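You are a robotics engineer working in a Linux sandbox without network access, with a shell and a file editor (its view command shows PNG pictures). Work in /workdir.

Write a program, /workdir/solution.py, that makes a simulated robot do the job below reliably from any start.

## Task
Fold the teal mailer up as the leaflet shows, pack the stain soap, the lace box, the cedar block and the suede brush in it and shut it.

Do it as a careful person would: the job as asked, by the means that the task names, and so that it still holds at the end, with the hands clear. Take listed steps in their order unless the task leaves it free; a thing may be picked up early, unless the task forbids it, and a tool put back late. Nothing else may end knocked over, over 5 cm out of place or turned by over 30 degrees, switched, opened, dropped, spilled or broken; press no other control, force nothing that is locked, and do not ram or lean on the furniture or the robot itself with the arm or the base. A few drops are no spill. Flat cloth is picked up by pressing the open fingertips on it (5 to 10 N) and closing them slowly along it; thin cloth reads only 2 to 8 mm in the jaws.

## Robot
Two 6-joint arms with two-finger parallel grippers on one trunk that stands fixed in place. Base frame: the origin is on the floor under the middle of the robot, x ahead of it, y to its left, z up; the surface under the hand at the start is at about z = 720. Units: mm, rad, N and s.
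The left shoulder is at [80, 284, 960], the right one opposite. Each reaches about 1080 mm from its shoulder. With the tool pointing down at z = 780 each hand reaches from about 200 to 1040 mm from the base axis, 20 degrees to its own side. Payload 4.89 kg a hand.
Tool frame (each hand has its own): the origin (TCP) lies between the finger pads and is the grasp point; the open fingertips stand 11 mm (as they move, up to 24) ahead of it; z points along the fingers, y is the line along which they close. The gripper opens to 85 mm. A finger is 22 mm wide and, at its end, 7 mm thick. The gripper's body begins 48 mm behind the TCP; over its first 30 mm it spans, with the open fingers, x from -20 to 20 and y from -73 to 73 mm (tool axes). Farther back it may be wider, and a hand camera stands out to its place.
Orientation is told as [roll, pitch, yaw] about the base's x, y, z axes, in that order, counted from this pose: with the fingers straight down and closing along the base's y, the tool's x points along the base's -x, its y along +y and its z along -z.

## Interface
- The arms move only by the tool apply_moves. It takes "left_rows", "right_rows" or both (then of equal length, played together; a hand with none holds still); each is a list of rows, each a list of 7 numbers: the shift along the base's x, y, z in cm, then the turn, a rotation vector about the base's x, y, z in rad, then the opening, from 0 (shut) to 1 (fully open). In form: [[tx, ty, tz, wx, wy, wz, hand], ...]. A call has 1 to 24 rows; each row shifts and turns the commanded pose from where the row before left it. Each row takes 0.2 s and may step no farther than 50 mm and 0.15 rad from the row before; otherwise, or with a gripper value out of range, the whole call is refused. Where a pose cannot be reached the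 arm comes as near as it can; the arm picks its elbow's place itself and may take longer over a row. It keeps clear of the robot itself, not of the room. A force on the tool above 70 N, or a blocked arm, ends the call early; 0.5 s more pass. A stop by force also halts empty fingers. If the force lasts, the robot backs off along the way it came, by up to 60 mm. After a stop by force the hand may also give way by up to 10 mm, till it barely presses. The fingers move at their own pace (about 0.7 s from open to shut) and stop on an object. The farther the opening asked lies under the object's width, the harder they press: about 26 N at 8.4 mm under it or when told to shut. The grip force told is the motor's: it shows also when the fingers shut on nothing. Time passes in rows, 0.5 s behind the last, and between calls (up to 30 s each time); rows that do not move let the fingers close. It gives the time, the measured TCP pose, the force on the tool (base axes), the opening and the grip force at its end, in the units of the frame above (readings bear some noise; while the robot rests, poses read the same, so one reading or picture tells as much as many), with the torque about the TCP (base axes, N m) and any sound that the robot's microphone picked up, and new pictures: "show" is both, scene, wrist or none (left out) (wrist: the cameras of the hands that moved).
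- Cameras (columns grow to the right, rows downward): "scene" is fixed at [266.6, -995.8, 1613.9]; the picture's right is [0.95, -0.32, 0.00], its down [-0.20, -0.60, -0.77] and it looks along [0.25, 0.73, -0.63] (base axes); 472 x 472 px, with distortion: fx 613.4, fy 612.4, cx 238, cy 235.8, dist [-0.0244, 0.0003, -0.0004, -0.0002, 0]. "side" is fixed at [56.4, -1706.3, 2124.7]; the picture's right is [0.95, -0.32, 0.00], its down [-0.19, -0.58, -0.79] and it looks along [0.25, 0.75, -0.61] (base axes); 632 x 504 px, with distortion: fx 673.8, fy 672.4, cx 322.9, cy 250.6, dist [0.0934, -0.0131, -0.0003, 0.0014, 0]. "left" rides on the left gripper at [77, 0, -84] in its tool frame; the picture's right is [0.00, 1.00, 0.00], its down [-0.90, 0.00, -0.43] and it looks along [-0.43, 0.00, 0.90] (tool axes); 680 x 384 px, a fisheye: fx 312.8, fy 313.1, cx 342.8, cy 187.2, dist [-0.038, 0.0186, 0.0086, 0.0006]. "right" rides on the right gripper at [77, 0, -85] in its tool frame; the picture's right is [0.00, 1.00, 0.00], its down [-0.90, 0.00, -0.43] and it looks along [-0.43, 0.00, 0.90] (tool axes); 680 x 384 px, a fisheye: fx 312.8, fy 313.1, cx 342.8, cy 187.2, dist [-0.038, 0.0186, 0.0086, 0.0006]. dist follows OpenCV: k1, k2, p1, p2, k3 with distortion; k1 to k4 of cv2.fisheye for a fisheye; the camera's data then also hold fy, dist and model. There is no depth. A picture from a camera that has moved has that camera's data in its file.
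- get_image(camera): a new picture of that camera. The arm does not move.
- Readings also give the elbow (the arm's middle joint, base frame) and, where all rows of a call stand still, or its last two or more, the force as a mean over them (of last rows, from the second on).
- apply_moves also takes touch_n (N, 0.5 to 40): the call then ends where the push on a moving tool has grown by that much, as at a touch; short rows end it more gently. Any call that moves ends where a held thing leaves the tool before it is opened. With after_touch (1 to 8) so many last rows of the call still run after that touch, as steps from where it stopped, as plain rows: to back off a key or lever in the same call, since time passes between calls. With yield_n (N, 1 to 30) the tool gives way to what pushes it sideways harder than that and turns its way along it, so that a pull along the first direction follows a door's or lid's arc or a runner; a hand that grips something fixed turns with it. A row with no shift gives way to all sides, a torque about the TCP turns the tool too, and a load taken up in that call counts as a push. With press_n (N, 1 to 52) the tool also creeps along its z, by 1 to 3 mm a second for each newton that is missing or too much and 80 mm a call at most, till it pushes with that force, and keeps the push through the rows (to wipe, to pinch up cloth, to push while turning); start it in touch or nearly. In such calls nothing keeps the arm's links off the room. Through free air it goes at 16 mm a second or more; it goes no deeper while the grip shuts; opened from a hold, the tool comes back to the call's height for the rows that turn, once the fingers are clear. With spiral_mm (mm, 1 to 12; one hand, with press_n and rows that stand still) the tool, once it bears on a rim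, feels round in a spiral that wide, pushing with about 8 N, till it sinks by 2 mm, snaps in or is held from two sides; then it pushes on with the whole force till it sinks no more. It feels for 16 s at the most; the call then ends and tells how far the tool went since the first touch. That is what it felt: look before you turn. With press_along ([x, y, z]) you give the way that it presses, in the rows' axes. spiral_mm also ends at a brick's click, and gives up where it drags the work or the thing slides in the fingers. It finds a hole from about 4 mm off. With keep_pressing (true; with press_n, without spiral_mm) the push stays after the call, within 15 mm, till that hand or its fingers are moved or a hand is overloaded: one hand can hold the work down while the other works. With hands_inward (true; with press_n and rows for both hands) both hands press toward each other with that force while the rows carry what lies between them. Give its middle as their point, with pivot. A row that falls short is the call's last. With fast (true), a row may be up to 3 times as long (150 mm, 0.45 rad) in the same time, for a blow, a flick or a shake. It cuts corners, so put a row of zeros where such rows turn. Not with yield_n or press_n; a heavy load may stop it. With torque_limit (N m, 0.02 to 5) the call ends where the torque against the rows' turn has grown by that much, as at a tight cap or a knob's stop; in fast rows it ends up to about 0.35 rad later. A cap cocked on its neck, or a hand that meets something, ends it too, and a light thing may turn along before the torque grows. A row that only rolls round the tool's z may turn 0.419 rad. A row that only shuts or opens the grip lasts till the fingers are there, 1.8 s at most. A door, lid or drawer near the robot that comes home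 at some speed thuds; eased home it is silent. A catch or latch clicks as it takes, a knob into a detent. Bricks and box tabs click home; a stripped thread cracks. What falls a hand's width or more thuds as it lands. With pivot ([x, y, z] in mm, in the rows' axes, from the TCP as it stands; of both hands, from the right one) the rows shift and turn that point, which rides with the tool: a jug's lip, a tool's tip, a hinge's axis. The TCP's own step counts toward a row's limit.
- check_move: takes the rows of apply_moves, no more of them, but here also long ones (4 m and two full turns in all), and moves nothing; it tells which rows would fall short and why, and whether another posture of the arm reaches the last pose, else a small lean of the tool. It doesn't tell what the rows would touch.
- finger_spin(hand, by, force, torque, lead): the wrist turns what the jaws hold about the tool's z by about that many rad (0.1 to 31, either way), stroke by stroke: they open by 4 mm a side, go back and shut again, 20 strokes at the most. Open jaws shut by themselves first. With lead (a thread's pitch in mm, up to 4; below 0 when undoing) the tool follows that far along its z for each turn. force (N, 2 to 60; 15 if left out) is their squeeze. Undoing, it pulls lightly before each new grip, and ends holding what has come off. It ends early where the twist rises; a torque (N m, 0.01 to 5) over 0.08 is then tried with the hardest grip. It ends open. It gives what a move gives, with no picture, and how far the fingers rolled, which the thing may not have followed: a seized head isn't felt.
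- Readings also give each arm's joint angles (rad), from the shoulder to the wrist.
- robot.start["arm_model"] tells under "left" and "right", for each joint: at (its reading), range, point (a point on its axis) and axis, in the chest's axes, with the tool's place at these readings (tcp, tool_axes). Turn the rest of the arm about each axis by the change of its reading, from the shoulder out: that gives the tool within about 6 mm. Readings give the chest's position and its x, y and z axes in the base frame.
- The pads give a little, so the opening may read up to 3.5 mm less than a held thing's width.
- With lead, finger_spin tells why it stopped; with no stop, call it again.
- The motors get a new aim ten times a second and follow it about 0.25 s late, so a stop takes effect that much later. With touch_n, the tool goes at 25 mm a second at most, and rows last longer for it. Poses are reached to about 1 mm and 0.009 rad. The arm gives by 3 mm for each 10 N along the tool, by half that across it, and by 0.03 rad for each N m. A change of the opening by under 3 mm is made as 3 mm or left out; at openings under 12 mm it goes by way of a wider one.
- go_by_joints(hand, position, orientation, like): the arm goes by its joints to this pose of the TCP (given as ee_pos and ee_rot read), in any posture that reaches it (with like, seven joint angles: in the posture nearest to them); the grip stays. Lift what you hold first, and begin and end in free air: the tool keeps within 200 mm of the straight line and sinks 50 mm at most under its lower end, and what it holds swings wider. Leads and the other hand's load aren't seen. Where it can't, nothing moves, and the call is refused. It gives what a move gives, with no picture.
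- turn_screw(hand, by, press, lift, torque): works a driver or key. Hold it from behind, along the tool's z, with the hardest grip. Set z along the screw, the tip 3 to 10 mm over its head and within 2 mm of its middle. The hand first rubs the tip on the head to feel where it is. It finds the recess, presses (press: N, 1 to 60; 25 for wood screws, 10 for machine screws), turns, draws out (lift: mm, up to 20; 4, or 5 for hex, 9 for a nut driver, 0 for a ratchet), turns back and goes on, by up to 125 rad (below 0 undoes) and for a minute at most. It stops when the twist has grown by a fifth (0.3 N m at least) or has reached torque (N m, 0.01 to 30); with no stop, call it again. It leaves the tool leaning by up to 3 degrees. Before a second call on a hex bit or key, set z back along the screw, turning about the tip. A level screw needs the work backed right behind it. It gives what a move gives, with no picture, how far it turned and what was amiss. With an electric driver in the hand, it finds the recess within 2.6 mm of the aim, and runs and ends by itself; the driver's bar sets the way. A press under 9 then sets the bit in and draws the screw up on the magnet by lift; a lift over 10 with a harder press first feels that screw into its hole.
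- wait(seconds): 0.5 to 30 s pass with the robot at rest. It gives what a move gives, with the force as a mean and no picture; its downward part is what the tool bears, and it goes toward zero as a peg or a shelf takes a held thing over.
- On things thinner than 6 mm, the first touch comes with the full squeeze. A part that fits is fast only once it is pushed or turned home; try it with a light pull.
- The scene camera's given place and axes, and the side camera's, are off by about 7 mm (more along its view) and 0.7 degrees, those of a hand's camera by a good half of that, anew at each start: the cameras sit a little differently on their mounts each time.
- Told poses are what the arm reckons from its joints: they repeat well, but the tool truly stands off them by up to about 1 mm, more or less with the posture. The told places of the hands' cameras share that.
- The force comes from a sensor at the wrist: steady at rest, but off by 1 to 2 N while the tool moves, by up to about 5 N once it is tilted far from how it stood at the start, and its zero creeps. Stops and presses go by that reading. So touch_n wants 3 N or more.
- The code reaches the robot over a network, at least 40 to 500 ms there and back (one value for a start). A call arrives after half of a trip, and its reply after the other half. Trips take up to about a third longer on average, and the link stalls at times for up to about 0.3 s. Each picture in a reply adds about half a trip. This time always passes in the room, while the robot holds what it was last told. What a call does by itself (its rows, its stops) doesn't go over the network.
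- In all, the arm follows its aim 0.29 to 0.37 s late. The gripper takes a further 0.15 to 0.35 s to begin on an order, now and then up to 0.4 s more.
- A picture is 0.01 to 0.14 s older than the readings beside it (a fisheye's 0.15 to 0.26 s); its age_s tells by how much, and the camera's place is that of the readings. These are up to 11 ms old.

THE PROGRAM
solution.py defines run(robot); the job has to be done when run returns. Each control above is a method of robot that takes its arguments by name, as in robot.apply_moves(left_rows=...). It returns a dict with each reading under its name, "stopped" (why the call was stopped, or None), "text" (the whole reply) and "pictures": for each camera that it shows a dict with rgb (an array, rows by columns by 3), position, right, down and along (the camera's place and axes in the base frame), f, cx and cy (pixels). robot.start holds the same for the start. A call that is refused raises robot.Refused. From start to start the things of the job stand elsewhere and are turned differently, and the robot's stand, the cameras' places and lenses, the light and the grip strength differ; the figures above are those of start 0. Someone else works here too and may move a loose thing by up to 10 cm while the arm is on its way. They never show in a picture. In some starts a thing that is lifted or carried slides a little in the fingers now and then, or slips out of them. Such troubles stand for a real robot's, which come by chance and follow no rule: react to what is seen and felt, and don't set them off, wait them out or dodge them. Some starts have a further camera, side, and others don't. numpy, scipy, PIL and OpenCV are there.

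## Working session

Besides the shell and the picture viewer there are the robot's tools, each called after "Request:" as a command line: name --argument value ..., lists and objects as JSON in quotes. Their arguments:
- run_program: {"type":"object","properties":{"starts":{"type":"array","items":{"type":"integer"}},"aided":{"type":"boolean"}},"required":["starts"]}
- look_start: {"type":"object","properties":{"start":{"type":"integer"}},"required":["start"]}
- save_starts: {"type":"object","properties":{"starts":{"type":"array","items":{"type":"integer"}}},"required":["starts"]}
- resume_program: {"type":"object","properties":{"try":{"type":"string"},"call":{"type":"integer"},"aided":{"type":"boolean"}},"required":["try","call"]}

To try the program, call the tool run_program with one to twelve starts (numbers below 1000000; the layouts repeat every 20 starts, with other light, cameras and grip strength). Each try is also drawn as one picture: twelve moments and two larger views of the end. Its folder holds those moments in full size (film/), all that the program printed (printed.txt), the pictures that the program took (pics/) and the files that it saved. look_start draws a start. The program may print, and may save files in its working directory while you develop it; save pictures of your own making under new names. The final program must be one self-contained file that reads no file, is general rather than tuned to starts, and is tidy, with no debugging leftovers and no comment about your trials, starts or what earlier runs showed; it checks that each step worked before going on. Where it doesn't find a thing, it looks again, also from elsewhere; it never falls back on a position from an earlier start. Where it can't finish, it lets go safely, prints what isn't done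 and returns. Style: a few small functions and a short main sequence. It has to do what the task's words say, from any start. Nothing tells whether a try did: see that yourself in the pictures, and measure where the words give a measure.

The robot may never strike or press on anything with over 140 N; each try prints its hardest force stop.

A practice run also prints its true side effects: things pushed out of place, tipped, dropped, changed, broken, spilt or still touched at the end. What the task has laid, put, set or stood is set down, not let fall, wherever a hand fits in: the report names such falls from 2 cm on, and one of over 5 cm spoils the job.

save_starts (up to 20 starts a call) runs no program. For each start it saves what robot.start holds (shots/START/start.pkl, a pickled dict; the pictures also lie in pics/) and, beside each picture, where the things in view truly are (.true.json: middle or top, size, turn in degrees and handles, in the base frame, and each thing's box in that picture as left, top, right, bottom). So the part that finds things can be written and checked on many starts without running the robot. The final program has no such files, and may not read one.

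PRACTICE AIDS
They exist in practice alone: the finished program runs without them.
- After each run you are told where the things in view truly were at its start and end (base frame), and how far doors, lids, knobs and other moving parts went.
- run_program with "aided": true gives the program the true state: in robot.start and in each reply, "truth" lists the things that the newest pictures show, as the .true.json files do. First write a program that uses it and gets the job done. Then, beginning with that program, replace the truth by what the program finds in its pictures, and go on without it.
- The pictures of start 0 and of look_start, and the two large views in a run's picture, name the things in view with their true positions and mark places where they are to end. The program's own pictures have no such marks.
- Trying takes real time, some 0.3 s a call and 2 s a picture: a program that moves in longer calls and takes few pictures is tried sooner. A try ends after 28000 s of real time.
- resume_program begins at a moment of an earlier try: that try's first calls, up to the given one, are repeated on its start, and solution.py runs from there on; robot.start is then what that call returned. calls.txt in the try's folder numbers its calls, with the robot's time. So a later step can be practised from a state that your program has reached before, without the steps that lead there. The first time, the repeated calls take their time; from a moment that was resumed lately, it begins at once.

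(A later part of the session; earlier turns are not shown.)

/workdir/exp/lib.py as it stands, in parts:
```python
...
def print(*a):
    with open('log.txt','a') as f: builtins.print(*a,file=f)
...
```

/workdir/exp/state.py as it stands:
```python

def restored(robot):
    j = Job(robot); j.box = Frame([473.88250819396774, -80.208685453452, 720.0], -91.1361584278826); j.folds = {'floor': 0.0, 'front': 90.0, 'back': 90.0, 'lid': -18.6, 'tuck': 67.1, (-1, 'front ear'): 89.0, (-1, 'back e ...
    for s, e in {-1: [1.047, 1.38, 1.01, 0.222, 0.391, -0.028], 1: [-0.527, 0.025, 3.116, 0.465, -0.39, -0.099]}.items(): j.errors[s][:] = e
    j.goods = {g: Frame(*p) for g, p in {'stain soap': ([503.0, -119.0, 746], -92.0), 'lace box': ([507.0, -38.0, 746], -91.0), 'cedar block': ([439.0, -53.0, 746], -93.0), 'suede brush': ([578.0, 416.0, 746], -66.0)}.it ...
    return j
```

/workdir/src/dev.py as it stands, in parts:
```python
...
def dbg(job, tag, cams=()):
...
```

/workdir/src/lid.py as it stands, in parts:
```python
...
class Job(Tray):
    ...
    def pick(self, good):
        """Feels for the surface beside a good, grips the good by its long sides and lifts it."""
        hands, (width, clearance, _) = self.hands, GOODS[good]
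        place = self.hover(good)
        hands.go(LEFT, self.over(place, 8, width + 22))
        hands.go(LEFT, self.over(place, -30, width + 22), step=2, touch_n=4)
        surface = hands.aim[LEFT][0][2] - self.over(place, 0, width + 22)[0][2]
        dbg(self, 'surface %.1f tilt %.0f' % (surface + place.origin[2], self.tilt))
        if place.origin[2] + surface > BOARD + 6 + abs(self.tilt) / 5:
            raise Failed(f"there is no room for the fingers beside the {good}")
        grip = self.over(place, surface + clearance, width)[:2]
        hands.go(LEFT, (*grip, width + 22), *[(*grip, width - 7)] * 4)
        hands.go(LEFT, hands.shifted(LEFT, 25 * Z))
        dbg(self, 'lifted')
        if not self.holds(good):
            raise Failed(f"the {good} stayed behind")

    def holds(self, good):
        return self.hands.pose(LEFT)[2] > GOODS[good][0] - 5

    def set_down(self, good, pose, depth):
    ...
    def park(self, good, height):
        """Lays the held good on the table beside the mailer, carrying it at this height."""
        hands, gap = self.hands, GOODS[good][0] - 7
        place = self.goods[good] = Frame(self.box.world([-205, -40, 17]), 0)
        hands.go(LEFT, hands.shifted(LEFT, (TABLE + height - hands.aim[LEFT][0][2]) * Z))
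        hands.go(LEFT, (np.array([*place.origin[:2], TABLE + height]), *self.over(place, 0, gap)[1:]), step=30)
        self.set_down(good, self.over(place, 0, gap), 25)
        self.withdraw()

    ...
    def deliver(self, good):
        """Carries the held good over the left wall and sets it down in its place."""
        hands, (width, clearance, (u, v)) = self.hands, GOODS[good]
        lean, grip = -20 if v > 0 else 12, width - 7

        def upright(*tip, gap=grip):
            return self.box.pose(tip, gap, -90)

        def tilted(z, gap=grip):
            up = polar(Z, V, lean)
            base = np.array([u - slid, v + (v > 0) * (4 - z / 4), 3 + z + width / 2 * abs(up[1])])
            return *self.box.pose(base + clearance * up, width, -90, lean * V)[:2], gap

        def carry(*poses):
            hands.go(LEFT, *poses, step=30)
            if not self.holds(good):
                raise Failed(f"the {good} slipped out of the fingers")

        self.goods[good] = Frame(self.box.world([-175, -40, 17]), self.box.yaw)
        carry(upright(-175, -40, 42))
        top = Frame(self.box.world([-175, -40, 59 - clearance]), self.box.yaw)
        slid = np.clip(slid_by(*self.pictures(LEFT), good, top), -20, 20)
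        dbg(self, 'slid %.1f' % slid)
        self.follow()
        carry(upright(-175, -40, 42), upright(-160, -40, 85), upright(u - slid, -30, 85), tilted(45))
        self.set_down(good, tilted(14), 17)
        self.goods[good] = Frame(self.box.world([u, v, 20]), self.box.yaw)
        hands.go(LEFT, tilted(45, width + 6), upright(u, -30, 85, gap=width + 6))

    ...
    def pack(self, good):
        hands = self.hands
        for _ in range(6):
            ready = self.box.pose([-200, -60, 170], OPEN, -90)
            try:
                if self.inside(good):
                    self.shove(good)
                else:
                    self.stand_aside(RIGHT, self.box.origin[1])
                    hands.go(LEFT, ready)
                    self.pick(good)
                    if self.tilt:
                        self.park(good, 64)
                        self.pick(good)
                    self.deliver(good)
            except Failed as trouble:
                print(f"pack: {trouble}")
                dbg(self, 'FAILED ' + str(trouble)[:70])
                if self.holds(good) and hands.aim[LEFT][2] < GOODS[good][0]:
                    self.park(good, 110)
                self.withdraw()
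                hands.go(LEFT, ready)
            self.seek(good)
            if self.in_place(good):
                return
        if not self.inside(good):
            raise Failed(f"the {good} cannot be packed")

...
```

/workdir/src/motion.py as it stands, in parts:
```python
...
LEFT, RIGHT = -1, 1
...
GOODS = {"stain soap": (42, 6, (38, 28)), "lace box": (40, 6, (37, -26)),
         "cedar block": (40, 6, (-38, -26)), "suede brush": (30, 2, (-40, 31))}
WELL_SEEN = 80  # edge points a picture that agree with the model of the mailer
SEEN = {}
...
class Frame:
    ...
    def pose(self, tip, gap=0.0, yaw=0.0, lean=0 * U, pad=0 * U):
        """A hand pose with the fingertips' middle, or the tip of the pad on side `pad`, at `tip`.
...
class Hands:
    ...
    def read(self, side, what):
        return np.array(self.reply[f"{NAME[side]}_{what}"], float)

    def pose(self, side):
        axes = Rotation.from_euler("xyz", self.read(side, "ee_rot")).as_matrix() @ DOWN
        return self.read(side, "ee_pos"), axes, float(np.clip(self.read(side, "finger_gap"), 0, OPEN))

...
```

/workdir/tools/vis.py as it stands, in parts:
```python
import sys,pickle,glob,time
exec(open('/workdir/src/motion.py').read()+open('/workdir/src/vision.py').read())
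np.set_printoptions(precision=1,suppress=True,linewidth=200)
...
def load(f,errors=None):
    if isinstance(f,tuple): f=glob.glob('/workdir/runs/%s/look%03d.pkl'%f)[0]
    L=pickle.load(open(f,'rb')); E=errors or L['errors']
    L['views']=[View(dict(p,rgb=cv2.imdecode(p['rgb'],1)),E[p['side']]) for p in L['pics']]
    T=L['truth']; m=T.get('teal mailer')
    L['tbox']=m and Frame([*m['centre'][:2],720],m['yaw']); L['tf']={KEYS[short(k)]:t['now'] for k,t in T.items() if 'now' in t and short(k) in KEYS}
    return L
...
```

```bash
cd /workdir && grep -n ' - 7\| - 5$\|holds\|\[0\] - 5' src/lid.py; python3 - <<'E'
def sub(f,a,b,n=1):
    s=open(f).read(); assert s.count(a)==n,(f,a,s.count(a)); open(f,'w').write(s.replace(a,b))
sub('src/lid.py','(*grip, width - 7)','(*grip, width - SQUEEZE)')
sub('src/lid.py','GOODS[good][0] - 7','GOODS[good][0] - SQUEEZE')
sub('src/lid.py','else 12, width - 7','else 12, width - SQUEEZE')
sub('src/lid.py','''    def holds(self, good):
        return self.hands.pose(LEFT)[2] > GOODS[good][0] - 5
''','''    def holds(self):
        return self.hands.aim[LEFT][2] > 0 and self.hands.read(LEFT, "gripper_force") > 2
''')
sub('src/lid.py','if self.holds(good) and hands.aim[LEFT][2] < GOODS[good][0]:','if self.holds():')
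sub('src/lid.py','self.holds(good)','self.holds()',2)
sub('src/motion.py','''WELL_SEEN =''','''SQUEEZE = 2.5  # mm under a good's width: enough to hold it, too little to crush a carton
WELL_SEEN =''')
sub('src/lid.py',"dbg(self, 'lifted')","dbg(self, 'lifted %.1fN' % hands.read(LEFT, 'gripper_force'))")
E
./mk f1
```

```text
100:        hands.go(LEFT, (*grip, width + 22), *[(*grip, width - 7)] * 4)
103:        if not self.holds(good):
106:    def holds(self, good):
107:        return self.hands.pose(LEFT)[2] > GOODS[good][0] - 5
119:        hands, gap = self.hands, GOODS[good][0] - 7
137:        lean, grip = -20 if v > 0 else 12, width - 7
149:            if not self.holds(good):
229:                if self.holds(good) and hands.aim[LEFT][2] < GOODS[good][0]:
```

Request:
run_program --starts '[38,47,56,66,70,73]' --aided true

```text
start 38: the program ran to its end; ended at 803 s after 448 calls; force stops 1, the hardest at 70 N; side effects: none; picture: runs/052_start38/film.png
truly, at the start (base frame, mm): teal mailer middle [341.0, -113.0, 721.0], turned -116.0 degrees; stain soap middle [384.0, 308.0, 738.0], turned -60.0 degrees; teal mailer inside top [345.0, -115.0, 723.0], turned -116.0 degrees; lace box middle [446.0, 349.0, 737.0], turned -66.0 degrees; cedar block middle [516.0, 376.0, 737.0], turned -60.0 degrees; suede brush middle [578.0, 416.0, 737.0], turned -66.0 degrees; leaflet middle [789.0, -66.0, 853.0], turned -90.0 degrees; teal mailer left lid wing middle [552.0, -96.0, 721.0], turned to 0.0 degrees (shut 90.0, open 0.0); teal mailer left back ear middle [476.0, -43.0, 721.0], turned to 0.0 degrees (shut 90.0, open 0.0); teal mailer left inner wall middle [427.0, 59.0, 721.0], turned to 0.0 degrees (shut 90.0, open 0.0);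 teal mailer lid middle [502.0, -193.0, 721.0], turned to 0.0 degrees (shut 90.0, open 0.0); teal mailer left wall top middle [412.0, 30.0, 721.0], turned to 0.0 degrees (shut 90.0, open 0.0); goods board middle [481.0, 362.0, 724.0], turned -63.0 degrees; teal mailer tuck flap middle [579.0, -230.0, 721.0], turned to -0.0 degrees (shut 90.0, open 0.0); teal mailer left outer wall middle [398.0, 1.0, 721.0], turned to 0.0 degrees (shut 90.0, open 0.0); teal mailer back wall middle [423.0, -153.0, 721.0], turned to -0.0 degrees (shut 90.0, open 0.0)
truly, at the end (base frame, mm): teal mailer middle [487.0, -81.0, 721.0], turned -92.0 degrees; teal mailer inside top [491.0, -81.0, 723.0], turned -92.0 degrees; cedar block middle [460.0, -45.0, 731.0], turned -92.0 degrees; suede brush middle [519.0, -44.0, 731.0], turned -92.0 degrees; teal mailer left wall top middle [490.0, 14.0, 780.0], turned to 86.4 degrees (shut 90.0, open 0.0); teal mailer right wall top middle [484.0, -176.0, 779.0], turned to 91.4 degrees (shut 90.0, open 0.0); teal mailer left front ear middle [455.0, 15.0, 750.0], turned to 89.5 degrees (shut 90.0, open 0.0); teal mailer right front ear middle [450.0, -175.0, 750.0], turned to 89.5 degrees (shut 90.0, open 0.0); teal mailer left lid wing middle [489.0, 5.0, 756.0], turned to 94.0 degrees (shut 90.0, open 0.0); teal mailer left outer wall middle [490.0, 18.0, 751.0], turned to 89.5 degrees (shut 90.0, open 0.0); teal mailer right lid wing middle [485.0, -166.0, 756.0], turned to 93.5 degrees (shut 90.0, open 0.0); teal mailer right outer wall middle [484.0, -179.0, 751.0], turned to 89.5 degrees (shut 90.0, open 0.0); teal mailer left inner wall middle [490.0, 11.0, 751.0], turned to 92.9 degrees (shut 90.0, open 0.0); teal mailer right inner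 wall middle [485.0, -172.0, 751.0], turned to 87.9 degrees (shut 90.0, open 0.0); teal mailer left back ear middle [523.0, 13.0, 749.0], turned to 89.6 degrees (shut 90.0, open 0.0); teal mailer right back ear middle [518.0, -177.0, 749.0], turned to 89.5 degrees (shut 90.0, open 0.0)
truly, parts that move: teal mailer left lid wing turns from 90 (shut) to 0 (open) degrees: 0 at the start, -0.5 to 166.3 on the way, 94 at the end; teal mailer left back ear turns from 90 (shut) to 0 (open) degrees: 0 at the start, -4.2 to 156.1 on the way, 89.6 at the end; teal mailer left inner wall turns from 90 (shut) to 0 (open) degrees: 0 at the start, 0 to 129 on the way, 92.9 at the end; teal mailer lid turns from 90 (shut) to 0 (open) degrees: 0 at the start, -35.9 to 91.2 on the way, 91.1 at the end; teal mailer left wall top turns from 90 (shut) to 0 (open) degrees: 0 at the start, -0.4 to 87.8 on the way, 86.4 at the end; teal mailer tuck flap turns from 90 (shut) to 0 (open) degrees: -0 at the start, -0 to 112.6 on the way, 88.5 at the end; teal mailer left outer wall turns from 90 (shut) to 0 (open) degrees: 0 at the start, 0 to 90.5 on the way, 89.5 at the end; teal mailer back wall turns from 90 (shut) to 0 (open) degrees: -0 at the start, -0 to 137.4 on the way, 91.1 at the end
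The mailer is folded, packed and shut.

start 47: the program ran to its end; ended at 825 s after 444 calls; force stops 0; side effects: none; picture: runs/052_start47/film.png
truly, at the start (base frame, mm): teal mailer middle [464.0, 8.0, 721.0], turned -87.0 degrees; stain soap middle [722.0, 366.0, 738.0], turned 76.0 degrees; teal mailer inside top [468.0, 9.0, 723.0], turned -87.0 degrees; lace box middle [649.0, 380.0, 737.0], turned 70.0 degrees; cedar block middle [580.0, 409.0, 737.0], turned 76.0 degrees; suede brush middle [507.0, 423.0, 737.0], turned 70.0 degrees; teal mailer back wall middle [555.0, 13.0, 721.0], turned to -0.0 degrees (shut 90.0, open 0.0); teal mailer right back ear middle [560.0, -109.0, 721.0], turned to 0.0 degrees (shut 90.0, open 0.0); teal mailer right lid wing middle [651.0, -90.0, 721.0], turned to 0.0 degrees (shut 90.0, open 0.0); teal mailer lid middle [643.0, 18.0, 721.0], turned to -0.0 degrees (shut 90.0, open 0.0); teal mailer right outer wall middle [471.0, -119.0, 721.0], turned to 0.0 degrees (shut 90.0, open 0.0); teal mailer right wall top middle [473.0, -151.0, 721.0], turned to 0.0 degrees (shut 90.0, open 0.0); teal mailer right inner wall middle [475.0, -183.0, 721.0], turned to 0.0 degrees (shut 90.0, open 0.0); teal mailer left back ear middle [546.0, 135.0, 721.0], turned to 0.0 degrees (shut 90.0, open 0.0); teal mailer tuck flap middle [728.0, 23.0, 721.0], turned to -0.0 degrees (shut 90.0, open 0.0); teal mailer left lid wing middle [638.0, 127.0, 721.0], turned to 0.0 degrees (shut 90.0, open 0.0)
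truly, at the end (base frame, mm): teal mailer middle [549.0, -82.0, 721.0], turned -92.0 degrees; stain soap middle [578.0, -120.0, 732.0], turned 88.0 degrees; teal mailer inside top [553.0, -82.0, 723.0], turned -92.0 degrees; lace box middle [520.0, -119.0, 731.0], turned 85.0 degrees; cedar block middle [522.0, -43.0, 731.0], turned 88.0 degrees; suede brush middle [581.0, -43.0, 731.0], turned 88.0 degrees; teal mailer left wall top middle [552.0, 13.0, 779.0], turned to 91.3 degrees (shut 90.0, open 0.0); teal mailer right wall top middle [546.0, -177.0, 780.0], turned to 89.8 degrees (shut 90.0, open 0.0); teal mailer left front ear middle [518.0, 14.0, 750.0], turned to 89.5 degrees (shut 90.0, open 0.0); teal mailer right front ear middle [512.0, -176.0, 750.0], turned to 89.5 degrees (shut 90.0, open 0.0); teal mailer left lid wing middle [552.0, 3.0, 756.0], turned to 95.7 degrees (shut 90.0, open 0.0); teal mailer left outer wall middle [552.0, 16.0, 751.0], turned to 89.5 degrees (shut 90.0, open 0.0); teal mailer right lid wing middle [546.0, -167.0, 756.0], turned to 94.7 degrees (shut 90.0, open 0.0); teal mailer left inner wall middle [552.0, 9.0, 751.0], turned to 88.0 degrees (shut 90.0, open 0.0); teal mailer right outer wall middle [546.0, -181.0, 751.0], turned to 89.5 degrees (shut 90.0, open 0.0); teal mailer right inner wall middle [546.0, -173.0, 751.0], turned to 89.4 degrees (shut 90.0, open 0.0)
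truly, parts that move: teal mailer back wall turns from 90 (shut) to 0 (open) degrees: -0 at the start, -0 to 138.4 on the way, 91.2 at the end; teal mailer right back ear turns from 90 (shut) to 0 (open) degrees: 0 at the start, -5.8 to 156.7 on the way, 89.6 at the end; teal mailer right lid wing turns from 90 (shut) to 0 (open) degrees: 0 at the start, 0 to 169.1 on the way, 94.7 at the end; teal mailer lid turns from 90 (shut) to 0 (open) degrees: -0 at the start, -37 to 91.2 on the way, 91 at the end; teal mailer right outer wall turns from 90 (shut) to 0 (open) degrees: 0 at the start, 0 to 90.6 on the way, 89.5 at the end; teal mailer right wall top turns from 90 (shut) to 0 (open) degrees: 0 at the start, 0 to 91.2 on the way, 89.8 at the end; teal mailer right inner wall turns from 90 (shut) to 0 (open) degrees: 0 at the start, 0 to 138.3 on the way, 89.4 at the end; teal mailer left back ear turns from 90 (shut) to 0 (open) degrees: 0 at the start, -5.8 to 158.4 on the way, 89.5 at the end
The mailer is folded, packed and shut.

start 56: the program ran to its end; ended at 770 s after 444 calls; force stops 0; side effects: none; picture: runs/052_start56/film.png
truly, at the start (base frame, mm): teal mailer middle [565.0, 46.0, 721.0], turned -81.0 degrees; stain soap middle [596.0, 380.0, 738.0], turned -105.0 degrees; teal mailer inside top [569.0, 46.0, 723.0], turned -81.0 degrees; lace box middle [669.0, 364.0, 737.0], turned -111.0 degrees; cedar block middle [737.0, 334.0, 737.0], turned -105.0 degrees; suede brush middle [810.0, 318.0, 737.0], turned -111.0 degrees; teal mailer left inner wall middle [536.0, 235.0, 721.0], turned to 0.0 degrees (shut 90.0, open 0.0); goods board middle [703.0, 349.0, 724.0], turned -108.0 degrees; teal mailer left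 wall top middle [541.0, 203.0, 721.0], turned to 0.0 degrees (shut 90.0, open 0.0); teal mailer right outer wall middle [585.0, -80.0, 721.0], turned to 0.0 degrees (shut 90.0, open 0.0); teal mailer left outer wall middle [546.0, 172.0, 721.0], turned to 0.0 degrees (shut 90.0, open 0.0); teal mailer right wall top middle [590.0, -112.0, 721.0], turned to 0.0 degrees (shut 90.0, open 0.0); teal mailer right front ear middle [496.0, -89.0, 721.0], turned to -0.0 degrees (shut 90.0, open 0.0); teal mailer right inner wall middle [595.0, -144.0, 721.0], turned to 0.0 degrees (shut 90.0, open 0.0); teal mailer left back ear middle [635.0, 180.0, 721.0], turned to 0.0 degrees (shut 90.0, open 0.0); teal mailer right back ear middle [672.0, -62.0, 721.0], turned to 0.0 degrees (shut 90.0, open 0.0)
truly, at the end (base frame, mm): teal mailer middle [556.0, -83.0, 721.0], turned -92.0 degrees; stain soap middle [583.0, -117.0, 732.0], turned -93.0 degrees; lace box middle [530.0, -115.0, 731.0], turned -92.0 degrees; cedar block middle [532.0, -42.0, 731.0], turned -93.0 degrees; suede brush middle [590.0, -43.0, 731.0], turned -93.0 degrees; teal mailer right wall top middle [552.0, -178.0, 780.0], turned to 89.9 degrees (shut 90.0, open 0.0); teal mailer left wall top middle [559.0, 12.0, 779.0], turned to 91.5 degrees (shut 90.0, open 0.0); teal mailer left front ear middle [525.0, 14.0, 750.0], turned to 89.5 degrees (shut 90.0, open 0.0); teal mailer right lid wing middle [552.0, -167.0, 756.0], turned to 95.8 degrees (shut 90.0, open 0.0); teal mailer right outer wall middle [552.0, -181.0, 751.0], turned to 89.5 degrees (shut 90.0, open 0.0); teal mailer left lid wing middle [559.0, 2.0, 756.0], turned to 94.9 degrees (shut 90.0, open 0.0); teal mailer left outer wall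 middle [560.0, 16.0, 751.0], turned to 89.5 degrees (shut 90.0, open 0.0); teal mailer right inner wall middle [552.0, -174.0, 751.0], turned to 89.4 degrees (shut 90.0, open 0.0); teal mailer left inner wall middle [559.0, 9.0, 751.0], turned to 87.7 degrees (shut 90.0, open 0.0); teal mailer left back ear middle [593.0, 11.0, 749.0], turned to 89.6 degrees (shut 90.0, open 0.0); teal mailer lid middle [556.0, -83.0, 777.0], turned to 90.9 degrees (shut 90.0, open 0.0)
truly, parts that move: teal mailer left inner wall turns from 90 (shut) to 0 (open) degrees: 0 at the start, 0 to 127.8 on the way, 87.7 at the end; teal mailer left wall top turns from 90 (shut) to 0 (open) degrees: 0 at the start, -0.4 to 93 on the way, 91.5 at the end; teal mailer right outer wall turns from 90 (shut) to 0 (open) degrees: 0 at the start, 0 to 90.5 on the way, 89.5 at the end; teal mailer left outer wall turns from 90 (shut) to 0 (open) degrees: 0 at the start, 0 to 90.4 on the way, 89.5 at the end; teal mailer right wall top turns from 90 (shut) to 0 (open) degrees: 0 at the start, 0 to 91.6 on the way, 89.9 at the end; teal mailer right front ear turns from 90 (shut) to 0 (open) degrees: -0 at the start, -0 to 158.1 on the way, 89.5 at the end; teal mailer right inner wall turns from 90 (shut) to 0 (open) degrees: 0 at the start, 0 to 139.3 on the way, 89.4 at the end; teal mailer left back ear turns from 90 (shut) to 0 (open) degrees: 0 at the start, -3.1 to 157.3 on the way, 89.6 at the end
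The mailer is folded, packed and shut.

start 66: the program ran to its end; ended at 783 s after 438 calls; force stops 0; side effects: none; picture: runs/052_start66/film.png
truly, at the start (base frame, mm): teal mailer middle [641.0, -176.0, 721.0], turned -93.0 degrees; stain soap middle [678.0, 164.0, 738.0], turned 19.0 degrees; teal mailer inside top [645.0, -176.0, 723.0], turned -93.0 degrees; lace box middle [649.0, 233.0, 737.0], turned 13.0 degrees; cedar block middle [636.0, 306.0, 737.0], turned 19.0 degrees; suede brush middle [608.0, 375.0, 737.0], turned 13.0 degrees; teal mailer left front ear middle [557.0, -50.0, 721.0], turned to -0.0 degrees (shut 90.0, open 0.0); teal mailer front wall middle [551.0, -172.0, 721.0], turned to 0.0 degrees (shut 90.0, open 0.0); teal mailer left outer wall middle [647.0, -48.0, 721.0], turned to 0.0 degrees (shut 90.0, open 0.0); teal mailer left wall top middle [648.0, -16.0, 721.0], turned to 0.0 degrees (shut 90.0, open 0.0); goods board middle [643.0, 269.0, 724.0], turned 16.0 degrees; teal mailer left inner wall middle [650.0, 16.0, 721.0], turned to 0.0 degrees (shut 90.0, open 0.0); teal mailer right front ear middle [546.0, -294.0, 721.0], turned to -0.0 degrees (shut 90.0, open 0.0); teal mailer left back ear middle [736.0, -58.0, 721.0], turned to 0.0 degrees (shut 90.0, open 0.0); teal mailer back wall middle [731.0, -180.0, 721.0], turned to -0.0 degrees (shut 90.0, open 0.0); teal mailer right outer wall middle [635.0, -303.0, 721.0], turned to 0.0 degrees (shut 90.0, open 0.0)
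truly, at the end (base frame, mm): teal mailer middle [555.0, -208.0, 721.0], turned -91.0 degrees; stain soap middle [580.0, -244.0, 732.0], turned -93.0 degrees; teal mailer inside top [559.0, -208.0, 723.0], turned -91.0 degrees; lace box middle [527.0, -243.0, 731.0], turned -92.0 degrees; cedar block middle [528.0, -170.0, 731.0], turned -92.0 degrees; suede brush middle [587.0, -167.0, 731.0], turned -92.0 degrees; teal mailer left wall top middle [557.0, -112.0, 780.0], turned to 89.6 degrees (shut 90.0, open 0.0); teal mailer right wall top middle [552.0, -303.0, 780.0], turned to 89.0 degrees (shut 90.0, open 0.0); teal mailer left front ear middle [522.0, -112.0, 750.0], turned to 89.5 degrees (shut 90.0, open 0.0); teal mailer right front ear middle [518.0, -302.0, 750.0], turned to 89.5 degrees (shut 90.0, open 0.0); teal mailer left lid wing middle [556.0, -123.0, 756.0], turned to 95.8 degrees (shut 90.0, open 0.0); teal mailer left outer wall middle [557.0, -109.0, 751.0], turned to 89.5 degrees (shut 90.0, open 0.0); teal mailer right lid wing middle [552.0, -293.0, 756.0], turned to 94.3 degrees (shut 90.0, open 0.0); teal mailer right outer wall middle [552.0, -306.0, 751.0], turned to 89.5 degrees (shut 90.0, open 0.0); teal mailer left inner wall middle [557.0, -116.0, 751.0], turned to 89.7 degrees (shut 90.0, open 0.0); teal mailer right inner wall middle [552.0, -299.0, 751.0], turned to 90.3 degrees (shut 90.0, open 0.0)
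truly, parts that move: teal mailer left front ear turns from 90 (shut) to 0 (open) degrees: -0 at the start, -0.7 to 162.2 on the way, 89.5 at the end; teal mailer front wall turns from 90 (shut) to 0 (open) degrees: 0 at the start, 0 to 134.5 on the way, 89.1 at the end; teal mailer left outer wall turns from 90 (shut) to 0 (open) degrees: 0 at the start, 0 to 90.4 on the way, 89.5 at the end; teal mailer left wall top turns from 90 (shut) to 0 (open) degrees: 0 at the start, -0.4 to 91 on the way, 89.6 at the end; teal mailer left inner wall turns from 90 (shut) to 0 (open) degrees: 0 at the start, 0 to 128.5 on the way, 89.7 at the end; teal mailer right front ear turns from 90 (shut) to 0 (open) degrees: -0 at the start, -0.7 to 164.4 on the way, 89.5 at the end; teal mailer left back ear turns from 90 (shut) to 0 (open) degrees: 0 at the start, -6.2 to 157.8 on the way, 89.5 at the end; teal mailer back wall turns from 90 (shut) to 0 (open) degrees: -0 at the start, -0 to 138.6 on the way, 91.3 at the end
The mailer is folded, packed and shut.

start 70: the program ran to its end; ended at 1015 s after 639 calls; force stops 1, the hardest at 197 N; side effects: none; picture: runs/052_start70/film.png
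truly, at the start (base frame, mm): teal mailer middle [391.0, -76.0, 721.0], turned -119.0 degrees; stain soap middle [406.0, 249.0, 738.0], turned 22.0 degrees; teal mailer inside top [395.0, -78.0, 723.0], turned -119.0 degrees; lace box middle [375.0, 317.0, 737.0], turned 16.0 degrees; cedar block middle [359.0, 390.0, 737.0], turned 22.0 degrees; suede brush middle [328.0, 457.0, 737.0], turned 16.0 degrees; teal mailer left back ear middle [528.0, -11.0, 721.0], turned to 0.0 degrees (shut 90.0, open 0.0); teal mailer left lid wing middle [602.0, -67.0, 721.0], turned to 0.0 degrees (shut 90.0, open 0.0); leaflet middle [789.0, -69.0, 853.0], turned -88.0 degrees; goods board middle [367.0, 353.0, 724.0], turned 19.0 degrees; teal mailer left outer wall middle [452.0, 36.0, 721.0], turned to 0.0 degrees (shut 90.0, open 0.0); teal mailer back wall middle [471.0, -119.0, 721.0], turned to -0.0 degrees (shut 90.0, open 0.0); teal mailer left wall top middle [468.0, 65.0, 721.0], turned to 0.0 degrees (shut 90.0, open 0.0); teal mailer lid middle [549.0, -161.0, 721.0], turned to -0.0 degrees (shut 90.0, open 0.0); teal mailer left inner wall middle [483.0, 93.0, 721.0], turned to 0.0 degrees (shut 90.0, open 0.0); teal mailer tuck flap middle [624.0, -202.0, 721.0], turned to -0.0 degrees (shut 90.0, open 0.0)
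truly, at the end (base frame, mm): teal mailer middle [493.0, -52.0, 721.0], turned -105.0 degrees; stain soap middle [515.0, -84.0, 732.0], turned -106.0 degrees; teal mailer inside top [497.0, -53.0, 723.0], turned -105.0 degrees; lace box middle [459.0, -75.0, 731.0], turned -108.0 degrees; cedar block middle [543.0, 63.0, 728.0], turned -16.0 degrees; suede brush middle [328.0, 457.0, 737.0], turned 16.0 degrees; teal mailer left wall top middle [517.0, 40.0, 779.0], turned to 93.5 degrees (shut 90.0, open 0.0); teal mailer left lid wing middle [574.0, 14.0, 844.0], turned to 94.3 degrees (shut 90.0, open 0.0); teal mailer left front ear middle [484.0, 49.0, 749.0], turned to 89.5 degrees (shut 90.0, open 0.0); teal mailer left outer wall middle [518.0, 43.0, 751.0], turned to 89.5 degrees (shut 90.0, open 0.0); teal mailer left inner wall middle [516.0, 36.0, 751.0], turned to 85.8 degrees (shut 90.0, open 0.0); teal mailer left back ear middle [551.0, 31.0, 750.0], turned to 89.5 degrees (shut 90.0, open 0.0); teal mailer front wall middle [433.0, -36.0, 750.0], turned to 89.5 degrees (shut 90.0, open 0.0); teal mailer tuck flap middle [571.0, -73.0, 911.0], turned to 65.3 degrees (shut 90.0, open 0.0); teal mailer lid middle [571.0, -73.0, 836.0], turned to -17.6 degrees (shut 90.0, open 0.0); teal mailer back wall middle [552.0, -68.0, 751.0], turned to 89.4 degrees (shut 90.0, open 0.0)
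truly, parts that move: teal mailer left back ear turns from 90 (shut) to 0 (open) degrees: 0 at the start, -3.9 to 154.1 on the way, 89.5 at the end; teal mailer left lid wing turns from 90 (shut) to 0 (open) degrees: 0 at the start, -0.6 to 167.6 on the way, 94.3 at the end; teal mailer left outer wall turns from 90 (shut) to 0 (open) degrees: 0 at the start, 0 to 90.4 on the way, 89.5 at the end; teal mailer back wall turns from 90 (shut) to 0 (open) degrees: -0 at the start, -0 to 137.1 on the way, 89.4 at the end; teal mailer left wall top turns from 90 (shut) to 0 (open) degrees: 0 at the start, -0.4 to 95.1 on the way, 93.5 at the end; teal mailer lid turns from 90 (shut) to 0 (open) degrees: -0 at the start, -36.4 to 18.5 on the way, -17.6 at the end; teal mailer left inner wall turns from 90 (shut) to 0 (open) degrees: 0 at the start, 0 to 128.2 on the way, 85.8 at the end; teal mailer tuck flap turns from 90 (shut) to 0 (open) degrees: -0 at the start, -0 to 113.3 on the way, 65.3 at the end
side_wall: the tabs did not click in
side_wall: the tabs did not click in
pack: the stain soap stayed behind
pack: the cedar block is not where it was
pack: there is no room for the fingers beside the cedar block
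pack: there is no room for the fingers beside the cedar block
pack: there is no room for the fingers beside the cedar block
pack: there is no room for the fingers beside the cedar block
Not finished: stopped in row 2 (left hand): the force on the tool passed its limit at 197 N (the readings are from after the stop); the commanded pose is now the measured one.

start 73: the program ran to its end; ended at 931 s after 426 calls; force stops 0; side effects: none; picture: runs/052_start73/film.png
truly, at the start (base frame, mm): teal mailer middle [578.0, -114.0, 721.0], turned -118.0 degrees; stain soap middle [527.0, 296.0, 738.0], turned -85.0 degrees; teal mailer inside top [582.0, -116.0, 723.0], turned -118.0 degrees; lace box middle [601.0, 307.0, 737.0], turned -91.0 degrees; cedar block middle [675.0, 302.0, 737.0], turned -85.0 degrees; suede brush middle [749.0, 313.0, 737.0], turned -91.0 degrees; teal mailer left outer wall middle [637.0, -1.0, 721.0], turned to 0.0 degrees (shut 90.0, open 0.0); teal mailer left back ear middle [714.0, -47.0, 721.0], turned to 0.0 degrees (shut 90.0, open 0.0); teal mailer back wall middle [659.0, -156.0, 721.0], turned to -0.0 degrees (shut 90.0, open 0.0); teal mailer left wall top middle [652.0, 27.0, 721.0], turned to 0.0 degrees (shut 90.0, open 0.0); teal mailer left inner wall middle [667.0, 56.0, 721.0], turned to 0.0 degrees (shut 90.0, open 0.0); teal mailer left front ear middle [556.0, 35.0, 721.0], turned to -0.0 degrees (shut 90.0, open 0.0); teal mailer front wall middle [498.0, -73.0, 721.0], turned to 0.0 degrees (shut 90.0, open 0.0); teal mailer left lid wing middle [789.0, -102.0, 721.0], turned to 0.0 degrees (shut 90.0, open 0.0); teal mailer lid middle [737.0, -197.0, 721.0], turned to 0.0 degrees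 (shut 90.0, open 0.0); goods board middle [638.0, 305.0, 724.0], turned -88.0 degrees
truly, at the end (base frame, mm): teal mailer middle [547.0, -81.0, 721.0], turned -92.0 degrees; stain soap middle [576.0, -119.0, 732.0], turned -91.0 degrees; teal mailer inside top [551.0, -81.0, 723.0], turned -92.0 degrees; lace box middle [517.0, -119.0, 731.0], turned -92.0 degrees; cedar block middle [521.0, -44.0, 731.0], turned -92.0 degrees; suede brush middle [580.0, -45.0, 731.0], turned -91.0 degrees; teal mailer left wall top middle [550.0, 14.0, 780.0], turned to 90.4 degrees (shut 90.0, open 0.0); teal mailer right wall top middle [545.0, -176.0, 780.0], turned to 84.8 degrees (shut 90.0, open 0.0); teal mailer left front ear middle [515.0, 15.0, 750.0], turned to 89.5 degrees (shut 90.0, open 0.0); teal mailer right front ear middle [510.0, -175.0, 750.0], turned to 89.5 degrees (shut 90.0, open 0.0); teal mailer left lid wing middle [549.0, 4.0, 756.0], turned to 95.7 degrees (shut 90.0, open 0.0); teal mailer left outer wall middle [550.0, 17.0, 751.0], turned to 89.5 degrees (shut 90.0, open 0.0); teal mailer right lid wing middle [545.0, -166.0, 756.0], turned to 95.2 degrees (shut 90.0, open 0.0); teal mailer right outer wall middle [545.0, -180.0, 751.0], turned to 89.5 degrees (shut 90.0, open 0.0); teal mailer left inner wall middle [550.0, 10.0, 751.0], turned to 88.9 degrees (shut 90.0, open 0.0); teal mailer right inner wall middle [545.0, -172.0, 752.0], turned to 94.4 degrees (shut 90.0, open 0.0)
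truly, parts that move: teal mailer left outer wall turns from 90 (shut) to 0 (open) degrees: 0 at the start, 0 to 90.4 on the way, 89.5 at the end; teal mailer left back ear turns from 90 (shut) to 0 (open) degrees: 0 at the start, -6 to 156.2 on the way, 89.5 at the end; teal mailer back wall turns from 90 (shut) to 0 (open) degrees: -0 at the start, -0 to 138.5 on the way, 91.3 at the end; teal mailer left wall top turns from 90 (shut) to 0 (open) degrees: 0 at the start, -0.4 to 91.9 on the way, 90.4 at the end; teal mailer left inner wall turns from 90 (shut) to 0 (open) degrees: 0 at the start, 0 to 129.3 on the way, 88.9 at the end; teal mailer left front ear turns from 90 (shut) to 0 (open) degrees: -0 at the start, -0.1 to 161.3 on the way, 89.5 at the end; teal mailer front wall turns from 90 (shut) to 0 (open) degrees: 0 at the start, 0 to 134.1 on the way, 89.1 at the end; teal mailer left lid wing turns from 90 (shut) to 0 (open) degrees: 0 at the start, 0 to 168.2 on the way, 95.7 at the end
The mailer is folded, packed and shut.
```

```bash
cd /workdir && ./lg 052 70 | sed -n '/look#8/,$p' | sed 's/|r \[3[0-9][0-9] .*//' | cut -c1-135
```

```text
look#8 t=276 n=271 at [469 -119] -90 err [0.7 0.7] -0.3 moved [1 1] LFE=88/91 LBE=88/86 DRIFT 2.1
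 pushed low -0.9 t=291 |l [-223 -1 0] F[-11 -1 3] g0 |r [30 -2 7] F[2 -4 41] g22 
 peeled t=304 |l [-237 -1 44] F[0 0 0] g0 |r [30 -1 7] F[2 -3 38] g22 9:12/2 20:12/2 30:13/4 41:16/4 51:14/3 62:13/3
 raised t=308 |l [-122 24 78] F[-1 0 1] g56 |r [30 -1 7] F[1 -2 41] g22 |box [0.7 0.7] -0.3 LIW=34 LOW=90 LWT=5
 roll t=315 |l [-87 24 35] F[15 2 2] g24 |r [30 -1 7] F[1 -2 41] g22 
 palm t=325 |l [-93 31 18] F[1 -6 28] g14 |r [30 -1 7] F[-1 -2 44] g22 
 NOTE t=333 heard: click, click
 seat t=333 |l [-95 31 17] F[-7 -5 51] g10 |r [30 -1 7] F[-1 -2 43] g22 CLICK
 palm t=341 |l [-93 32 15] F[0 -2 37] g14 |r [30 -1 7] F[-1 -3 44] g22 
look#9 t=349 n=170 at [472 -122] -90 err [0.6 -0.3] -0.5 moved [3 3] LOW=90/90 LIW=88/88
 pushed low -0.7 t=367 |l [-30 -3 6] F[-2 -3 38] g23 |r [226 0 0] F[11 0 3] g0 
 peeled t=380 |l [-30 -2 6] F[-2 -3 37] g23 |r [237 0 44] F[0 0 0] g0 9:13/2 20:13/3 30:13/3 41:14/3 51:12/3 62:12/3
 raised t=385 |l [-30 -2 6] F[-4 -3 37] g23 |r [122 26 78] F[2 0 1] g55 |box [2.7 5.6] -2.5 LIW=88 LOW=90 LWT=91 RIW=38 ROW=90 RWT=8
 roll t=395 |l [-30 -2 7] F[-4 -7 43] g22 |r [92 25 35] F[-5 2 6] g21 
 palm t=402 |l [-30 -1 7] F[-5 -5 44] g22 |r [95 32 18] F[-3 4 27] g16 
 seat t=412 |l [-29 -1 7] F[-4 -3 42] g22 |r [97 31 16] F[1 2 62] g12 
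 palm t=417 |l [-29 -1 7] F[-3 -5 41] g22 |r [95 32 17] F[1 5 38] g16 
 seat t=428 |l [-29 -1 7] F[-2 -4 40] g22 |r [96 32 17] F[2 1 61] g13 
 palm t=436 |l [-29 -1 7] F[-3 -4 43] g22 |r [95 32 17] F[1 6 46] g16 
 seat t=440 |l [-29 -1 7] F[-4 -5 45] g22 |r [96 31 17] F[0 2 61] g15 
 palm t=447 |l [-30 -1 7] F[-2 -3 43] g22 |r [95 31 17] F[0 4 47] g16 
 seat t=451 |l [-30 -1 7] F[-1 -2 43] g21 |r [95 31 16] F[-2 8 62] g15 
 palm t=459 |l [-30 -1 7] F[-2 -2 43] g22 |r [95 31 16] F[0 5 48] g15 
 seat t=465 |l [-30 -1 7] F[0 -1 41] g21 |r [96 31 16] F[-1 1 61] g12 
 NOTE t=468 right hand out of reach, approached as far as the arm can: row 1 (row 1: the arm can't take that pose from this posture; sh
 FAILED the tabs did not click in t=473 |l [-29 -1 7] F[-5 -3 44] g22 |r [95 -16 124] F[-1 1 -1] g26 
look#10 t=478 n=131 at [479 -122] -91 err [-0.9 -0.1] -0.2 moved [-1 7] ROW=54/52 RWT=92/40 RIW=84/78
 raised t=493 |l [-31 -1 7] F[-4 -3 37] g22 |r [76 23 65] F[6 3 -2] g60 |box [3 6] -3.2 LIW=88 LOW=90 LWT=91 RIW=78 ROW=90 RWT=40
 roll t=497 |l [-31 -1 7] F[-4 -3 37] g22 |r [94 26 35] F[3 1 1] g21 
 palm t=502 |l [-31 -1 7] F[-5 -1 36] g22 |r [96 33 19] F[5 5 25] g16 
 seat t=511 |l [-31 -1 7] F[-4 0 34] g22 |r [98 32 17] F[5 9 61] g12 
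 palm t=517 |l [-31 -1 7] F[-5 -1 35] g22 |r [95 32 18] F[1 3 34] g16 
 seat t=524 |l [-31 -1 7] F[-4 0 34] g21 |r [96 32 17] F[2 6 60] g15 
 palm t=529 |l [-31 -1 7] F[-5 -1 36] g21 |r [95 32 17] F[4 5 43] g16 
 seat t=534 |l [-31 -1 7] F[-5 -1 36] g21 |r [96 31 17] F[2 5 64] g16 
 palm t=539 |l [-31 -1 7] F[-5 -1 35] g21 |r [95 32 17] F[4 6 44] g16 
 seat t=543 |l [-31 -1 7] F[-5 -1 36] g21 |r [96 32 17] F[1 5 60] g15 
 palm t=548 |l [-31 -1 7] F[-5 -1 35] g21 |r [95 32 17] F[4 5 45] g16 
 seat t=552 |l [-31 -1 7] F[-5 -1 36] g21 |r [96 31 17] F[1 4 60] g15 
 FAILED the tabs did not click in t=557 |l [-31 -1 7] F[-5 -3 37] g22 |r [94 -15 125] F[0 1 -1] g26 
look#11 t=562 n=147 at [486 -122] -93 err [-0.1 -0.4] 0.0 moved [0 7] ROW=54/52 RWT=92/41 RIW=107/78
 raised t=577 |l [-30 -1 7] F[-1 -4 35] g22 |r [76 22 64] F[2 2 0] g59 |box [1.6 5.7] -3.0 LIW=88 LOW=90 LWT=91 RIW=78 ROW=90 RWT=41
 roll t=581 |l [-30 -1 7] F[-3 -2 35] g22 |r [94 24 34] F[-1 2 2] g18 
 palm t=589 |l [-30 -1 7] F[-3 -2 38] g22 |r [96 32 18] F[0 1 22] g13 
 NOTE t=594 heard: click, click
 seat t=594 |l [-30 -1 7] F[-3 -1 37] g22 |r [97 33 17] F[5 6 32] g10 CLICK
 palm t=600 |l [-30 0 7] F[-3 -1 38] g22 |r [95 32 15] F[-2 5 31] g15 
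look#12 t=608 n=150 at [491 -120] -95 err [0.8 0.3] 0.4 moved [-2 4] ROW=90/90 RIW=88/92
 wing t=623 |l [-103 -27 57] F[0 -4 32] g38 |r [57 46 89] F[4 -1 3] g0 
look#13 t=636 n=136 at [492 -121] -96 err [0.5 -0.5] 0.1 moved [0 1] RLW=93/96
 wing t=650 |l [-57 47 90] F[-1 -2 -1] g0 |r [104 -28 58] F[4 -3 34] g39 
look#14 t=662 n=146 at [492 -121] -96 err [0 0.2] -0.2 moved [0 0] LLW=89/95
 tuck pinched t=673 |l [0 48 194] F[0 0 -1] g3 |r [102 -28 58] F[1 -3 35] g38 
look#15 t=691 n=131 at [494 -121] -97 err [0.1 -1.7] 1.0 moved [0 2] TF=61/66
 stain#16 h=150 sc 92 at [-357 -133] -62 err [-1 0.1] -1 z738
 stain#17 h=70 sc 79 at [-357 -132] -62 err [-0.1 0.4] -1 z738
 stain#18 h=45 sc 69 at [-357 -132] -62 err [-0.1 0.4] -1 z738
 surface 728.6 tilt 0 t=710 |l [-358 -132 9] F[0 0 1] g65 
 lifted 0.1N t=718 |l [-357 -132 39] F[0 0 -1] g39 
 FAILED the stain soap stayed behind t=718 |l [-357 -132 39] F[0 0 -1] g39 
 stain#19 h=0 NOT SEEN [407.0, 250.0, 738.0]
 stain#20 h=0 NOT SEEN [407.0, 250.0, 738.0]
 stain#21 h=0 sc 95 at [-357 -131] -62 err [0.2 -1.2] -1 z738
 stain#22 h=150 sc 95 at [-358 -130] -62 err [0.8 0.1] -1 z738
 stain#23 h=70 sc 86 at [-360 -129] -59 err [2.2 1.9] 2 z738
 stain#24 h=45 sc 85 at [-359 -129] -62 err [2.5 0.9] -1 z738
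 surface 728.9 tilt 0 t=751 |l [-358 -128 9] F[0 0 1] g64 
 lifted 5.3N t=759 |l [-360 -129 40] F[0 -1 -1] g42 
 slid 0.0 t=764 |l [-175 -39 43] F[0 0 0] g42 
 follow n=161 [-1.7 0.2] t=765 |l [-175 -39 43] F[0 0 0] g42 
 down 1 t=774 |l [38 27 15] F[0 0 1] g42 
 stain#25 h=0 sc 87 at [36 27] 1 err [-2.2 -0.7] 2 z732
 lace #26 h=150 sc 88 at [-420 -173] -68 err [-1.8 -0.4] -1 z737
 lace #27 h=70 sc 85 at [-420 -173] -65 err [-1.8 -0.4] 2 z737
 lace #28 h=45 sc 86 at [-420 -174] -68 err [-2.8 -0.7] -1 z737
 surface 729.2 tilt 0 t=797 |l [-420 -173 9] F[0 0 1] g61 
 lifted 4.3N t=800 |l [-420 -175 40] F[0 0 0] g40 
 slid 0.0 t=805 |l [-175 -40 42] F[0 0 0] g40 
 follow n=170 [-1.3 0.2] t=806 |l [-175 -40 43] F[-1 0 0] g40 
 down 1 t=813 |l [37 -25 21] F[0 0 0] g40 
 lace #29 h=0 sc 89 at [40 -26] -2 err [-0.4 -0.7] -1 z731
 cedar#30 h=150 sc 91 at [-490 -198] -62 err [-2.7 -0.5] -1 z737
 cedar#31 h=70 sc 91 at [-490 -198] -62 err [-2.7 -0.5] -1 z737
 cedar#32 h=45 sc 92 at [-489 -198] -62 err [-2.3 -1.5] -1 z737
 surface 729.4 tilt 2 t=835 |l [-490 -197 9] F[0 0 0] g62 
 lifted 4.4N t=842 |l [-489 -199 40] F[0 0 0] g40 
 down 1 t=850 |l [-205 -41 6] F[0 0 0] g40 
 cedar#33 h=150 sc 90 at [-205 -40] -83 err [-2.1 0.2] 0 z728
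 cedar#34 h=70 sc 90 at [-205 -41] -83 err [-3.1 0.2] 0 z728
 cedar#35 h=45 NOT SEEN [531.0, 12.0, 728.0]
 FAILED the cedar block is not where it was t=860 |l [-205 -41 45] F[0 0 0] g62 
 cedar#36 h=0 NOT SEEN [531.0, 12.0, 728.0]
 cedar#37 h=0 NOT SEEN [531.0, 12.0, 728.0]
 cedar#38 h=0 sc 90 at [-138 15] -83 err [-6.1 2.2] -1 z728
 cedar#39 h=150 sc 88 at [-136 17] -83 err [-4.1 0.2] -1 z728
 cedar#40 h=70 sc 87 at [-136 17] -80 err [-4.1 0.2] 2 z728
 cedar#41 h=45 sc 86 at [-136 16] -83 err [-5.1 0.2] -1 z728
 surface 737.3 tilt 0 t=893 |l [-135 17 20] F[2 0 5] g72 
 FAILED there is no room for the fingers beside the cedar block t=893 |l [-135 17 20] F[2 0 5] g72 
 down 1 t=902 |l [-206 -41 0] F[0 0 1] g38 
 cedar#42 h=0 NOT SEEN [531.0, 12.0, 728.0]
 cedar#43 h=0 NOT SEEN [531.0, 12.0, 728.0]
 cedar#44 h=0 sc 90 at [-138 15] -83 err [-6.1 2.2] -1 z728
 cedar#45 h=150 sc 89 at [-136 17] -83 err [-4.1 0.2] -1 z728
 cedar#46 h=70 sc 87 at [-136 17] -83 err [-4.1 0.2] -1 z728
 cedar#47 h=45 sc 78 at [-138 16] -89 err [-4.9 0.3] -5 z728
 surface 738.7 tilt 0 t=937 |l [-137 16 21] F[0 0 4] g71 
 FAILED there is no room for the fingers beside the cedar block t=937 |l [-137 16 21] F[0 0 4] g71 
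 cedar#48 h=0 NOT SEEN [534.0, 28.0, 728.0]
 cedar#49 h=0 NOT SEEN [534.0, 28.0, 728.0]
 cedar#50 h=0 sc 90 at [-151 18] 88 err [-3.9 -1.2] 0 z728
 cedar#51 h=150 sc 88 at [-152 18] 88 err [-3.8 -0.2] 0 z728
 cedar#52 h=70 sc 87 at [-152 18] 88 err [-3.8 -0.2] 0 z728
 cedar#53 h=45 sc 87 at [-152 17] 85 err [-4.7 0 ] -3 z728
 surface 739.1 tilt 0 t=972 |l [-153 18 22] F[0 -1 3] g71 
 FAILED there is no room for the fingers beside the cedar block t=972 |l [-153 18 22] F[0 -1 3] g71 
 cedar#54 h=0 NOT SEEN [537.0, 43.0, 728.0]
 cedar#55 h=0 NOT SEEN [537.0, 43.0, 728.0]
 cedar#56 h=0 sc 89 at [-166 19] 85 err [-3.9 -1.5] 1 z728
 cedar#57 h=150 sc 87 at [-167 20] 85 err [-3.6 -0.5] 1 z728
 cedar#58 h=70 sc 87 at [-167 20] 85 err [-3.6 -0.5] 1 z728
 cedar#59 h=45 sc 87 at [-167 19] 85 err [-4.6 -0.3] 1 z728
 surface 739.1 tilt 0 t=1010 |l [-167 18 22] F[1 0 4] g71 
 FAILED there is no room for the fingers beside the cedar block t=1010 |l [-167 18 22] F[1 0 4] g71 
 STOP t=1014 stopped in row 2 (left hand): the force on the tool passed its limit at 197 N (the reading
Not finished: stopped in row 2 (left hand): the force on the tool passed its limit at 197 N (the readings are from after the stop); the
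```

```bash
cd /workdir && cat tools/state.py; G='raised.*RIW' W=200 ./lg 052 | sed 's/.*|box/box/' | grep -v The | cut -c1-40 | tr '\n' ' '; G='lifted' W=16 ./lg 052 | grep -v The | tr '\n' ' '; python3 - <<'E'
import pickle,glob
for f in sorted(glob.glob('/workdir/runs/052_*/look009.pkl')):
    d=pickle.load(open(f,'rb')); T=d['truth']; print(f[14:26],[T.get('teal mailer '+k,{}).get('now') for k in('lid','back wall','tuck flap','front wall')],round(d['folds']['lid']))
E
```

```text
"""state.py RUNDIR LOOKNO -> writes exp/state.py, prints the call to resume at"""
import sys,pickle,glob,numpy as np
D=glob.glob('/workdir/runs/'+sys.argv[1])[0]; L=pickle.load(open(f'{D}/look{int(sys.argv[2]):03d}.pkl','rb'))
G={}
for f in sorted(glob.glob(D+'/look*.pkl')):
    X=pickle.load(open(f,'rb'))
    if X['t']<=L['t']: G.update({k:(t['centre'][:2]+[746],t['yaw']%180-180) for k,t in X['truth'].items() if k in('stain soap','lace box','cedar block','suede brush')})
open('/workdir/exp/state.py','w').write(f'''
def restored(robot):
    j = Job(robot); j.box = Frame({L['box'][0].tolist()}, {float(L['box'][1])}); j.folds = { {k:round(float(v),1) for k,v in L['folds'].items()} }
    for s, e in { {k:v.round(3).tolist() for k,v in L['errors'].items()} }.items(): j.errors[s][:] = e
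    j.goods = {{g: Frame(*p) for g, p in {G}.items()}}
    return j
''')
C=[l.split() for l in open(D+'/calls.txt') if l[0].isdigit()]
k=max(i for i,c in enumerate(C) if float(c[1])<=L['t']+.06); print(C[k-1:k+4], len(G),'goods')
== 052_start38 box [0.5 6.5] -3.0 LIW=93 LOW=90 LWT=86  == 052_start47 box [-1 0.5] -0.1 LIW=88 LOW=90 LWT=91 R == 052_start56 box [3 4.8] -2.6 LIW=88 LOW=90 LWT=92 RI == 052_start66 box [0.8 6 ] -1.8 LIW=90 LOW=90 LWT=90 R == 052_start70 box [2.7 5.6] -2.5 LIW=88 LOW=90 LWT=91  box [3 6] -3.2 LIW=88 LOW=90 LWT=91 RIW= box [1.6 5.7] -3.0 LIW=88 LOW=90 LWT=91  Not finished: stopped in row 2 (left han == 052_start73 box [-0.4 4.8] -0.7 LIW=89 LOW=90 LWT=91 == 052_start38  lifted 16.6N t=  lifted 9.7N t=6  lifted 20.6N t=  lifted 20.3N t= == 052_start47  lifted 17.3N t=  lifted 7.1N t=6  lifted 17.3N t=  lifted 17.2N t= == 052_start56  lifted 18.2N t=  lifted 4.3N t=6  lifted 17.4N t=  lifted 16.7N t= == 052_start66  lifted 17.3N t=  lifted 5.9N t=6  lifted 17.3N t=  lifted 17.3N t= == 052_start70  lifted 0.1N t=7  lifted 5.3N t=7  lifted 4.3N t=8  lifted 4.4N t=8 Not finished: stopped in row 2 (left hand): the force on the tool passed its limit at 197 N (the readings are from after the stop); the commanded pose is now the measured one. == 052_start73  lifted 18.4N t=  lifted 5.9N t=7  lifted 16.9N t=  lifted 18.1N t= 052_start38/ [5.7, None, 22.8, None] 2
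052_start47/ [1.0, None, 23.4, None] -2
052_start56/ [4.9, None, 22.9, None] 0
052_start66/ [5.4, None, 23.6, None] 2
052_start70/ [5.7, None, 22.7, None] 2
052_start73/ [3.6, None, 23.8, None] 0
```

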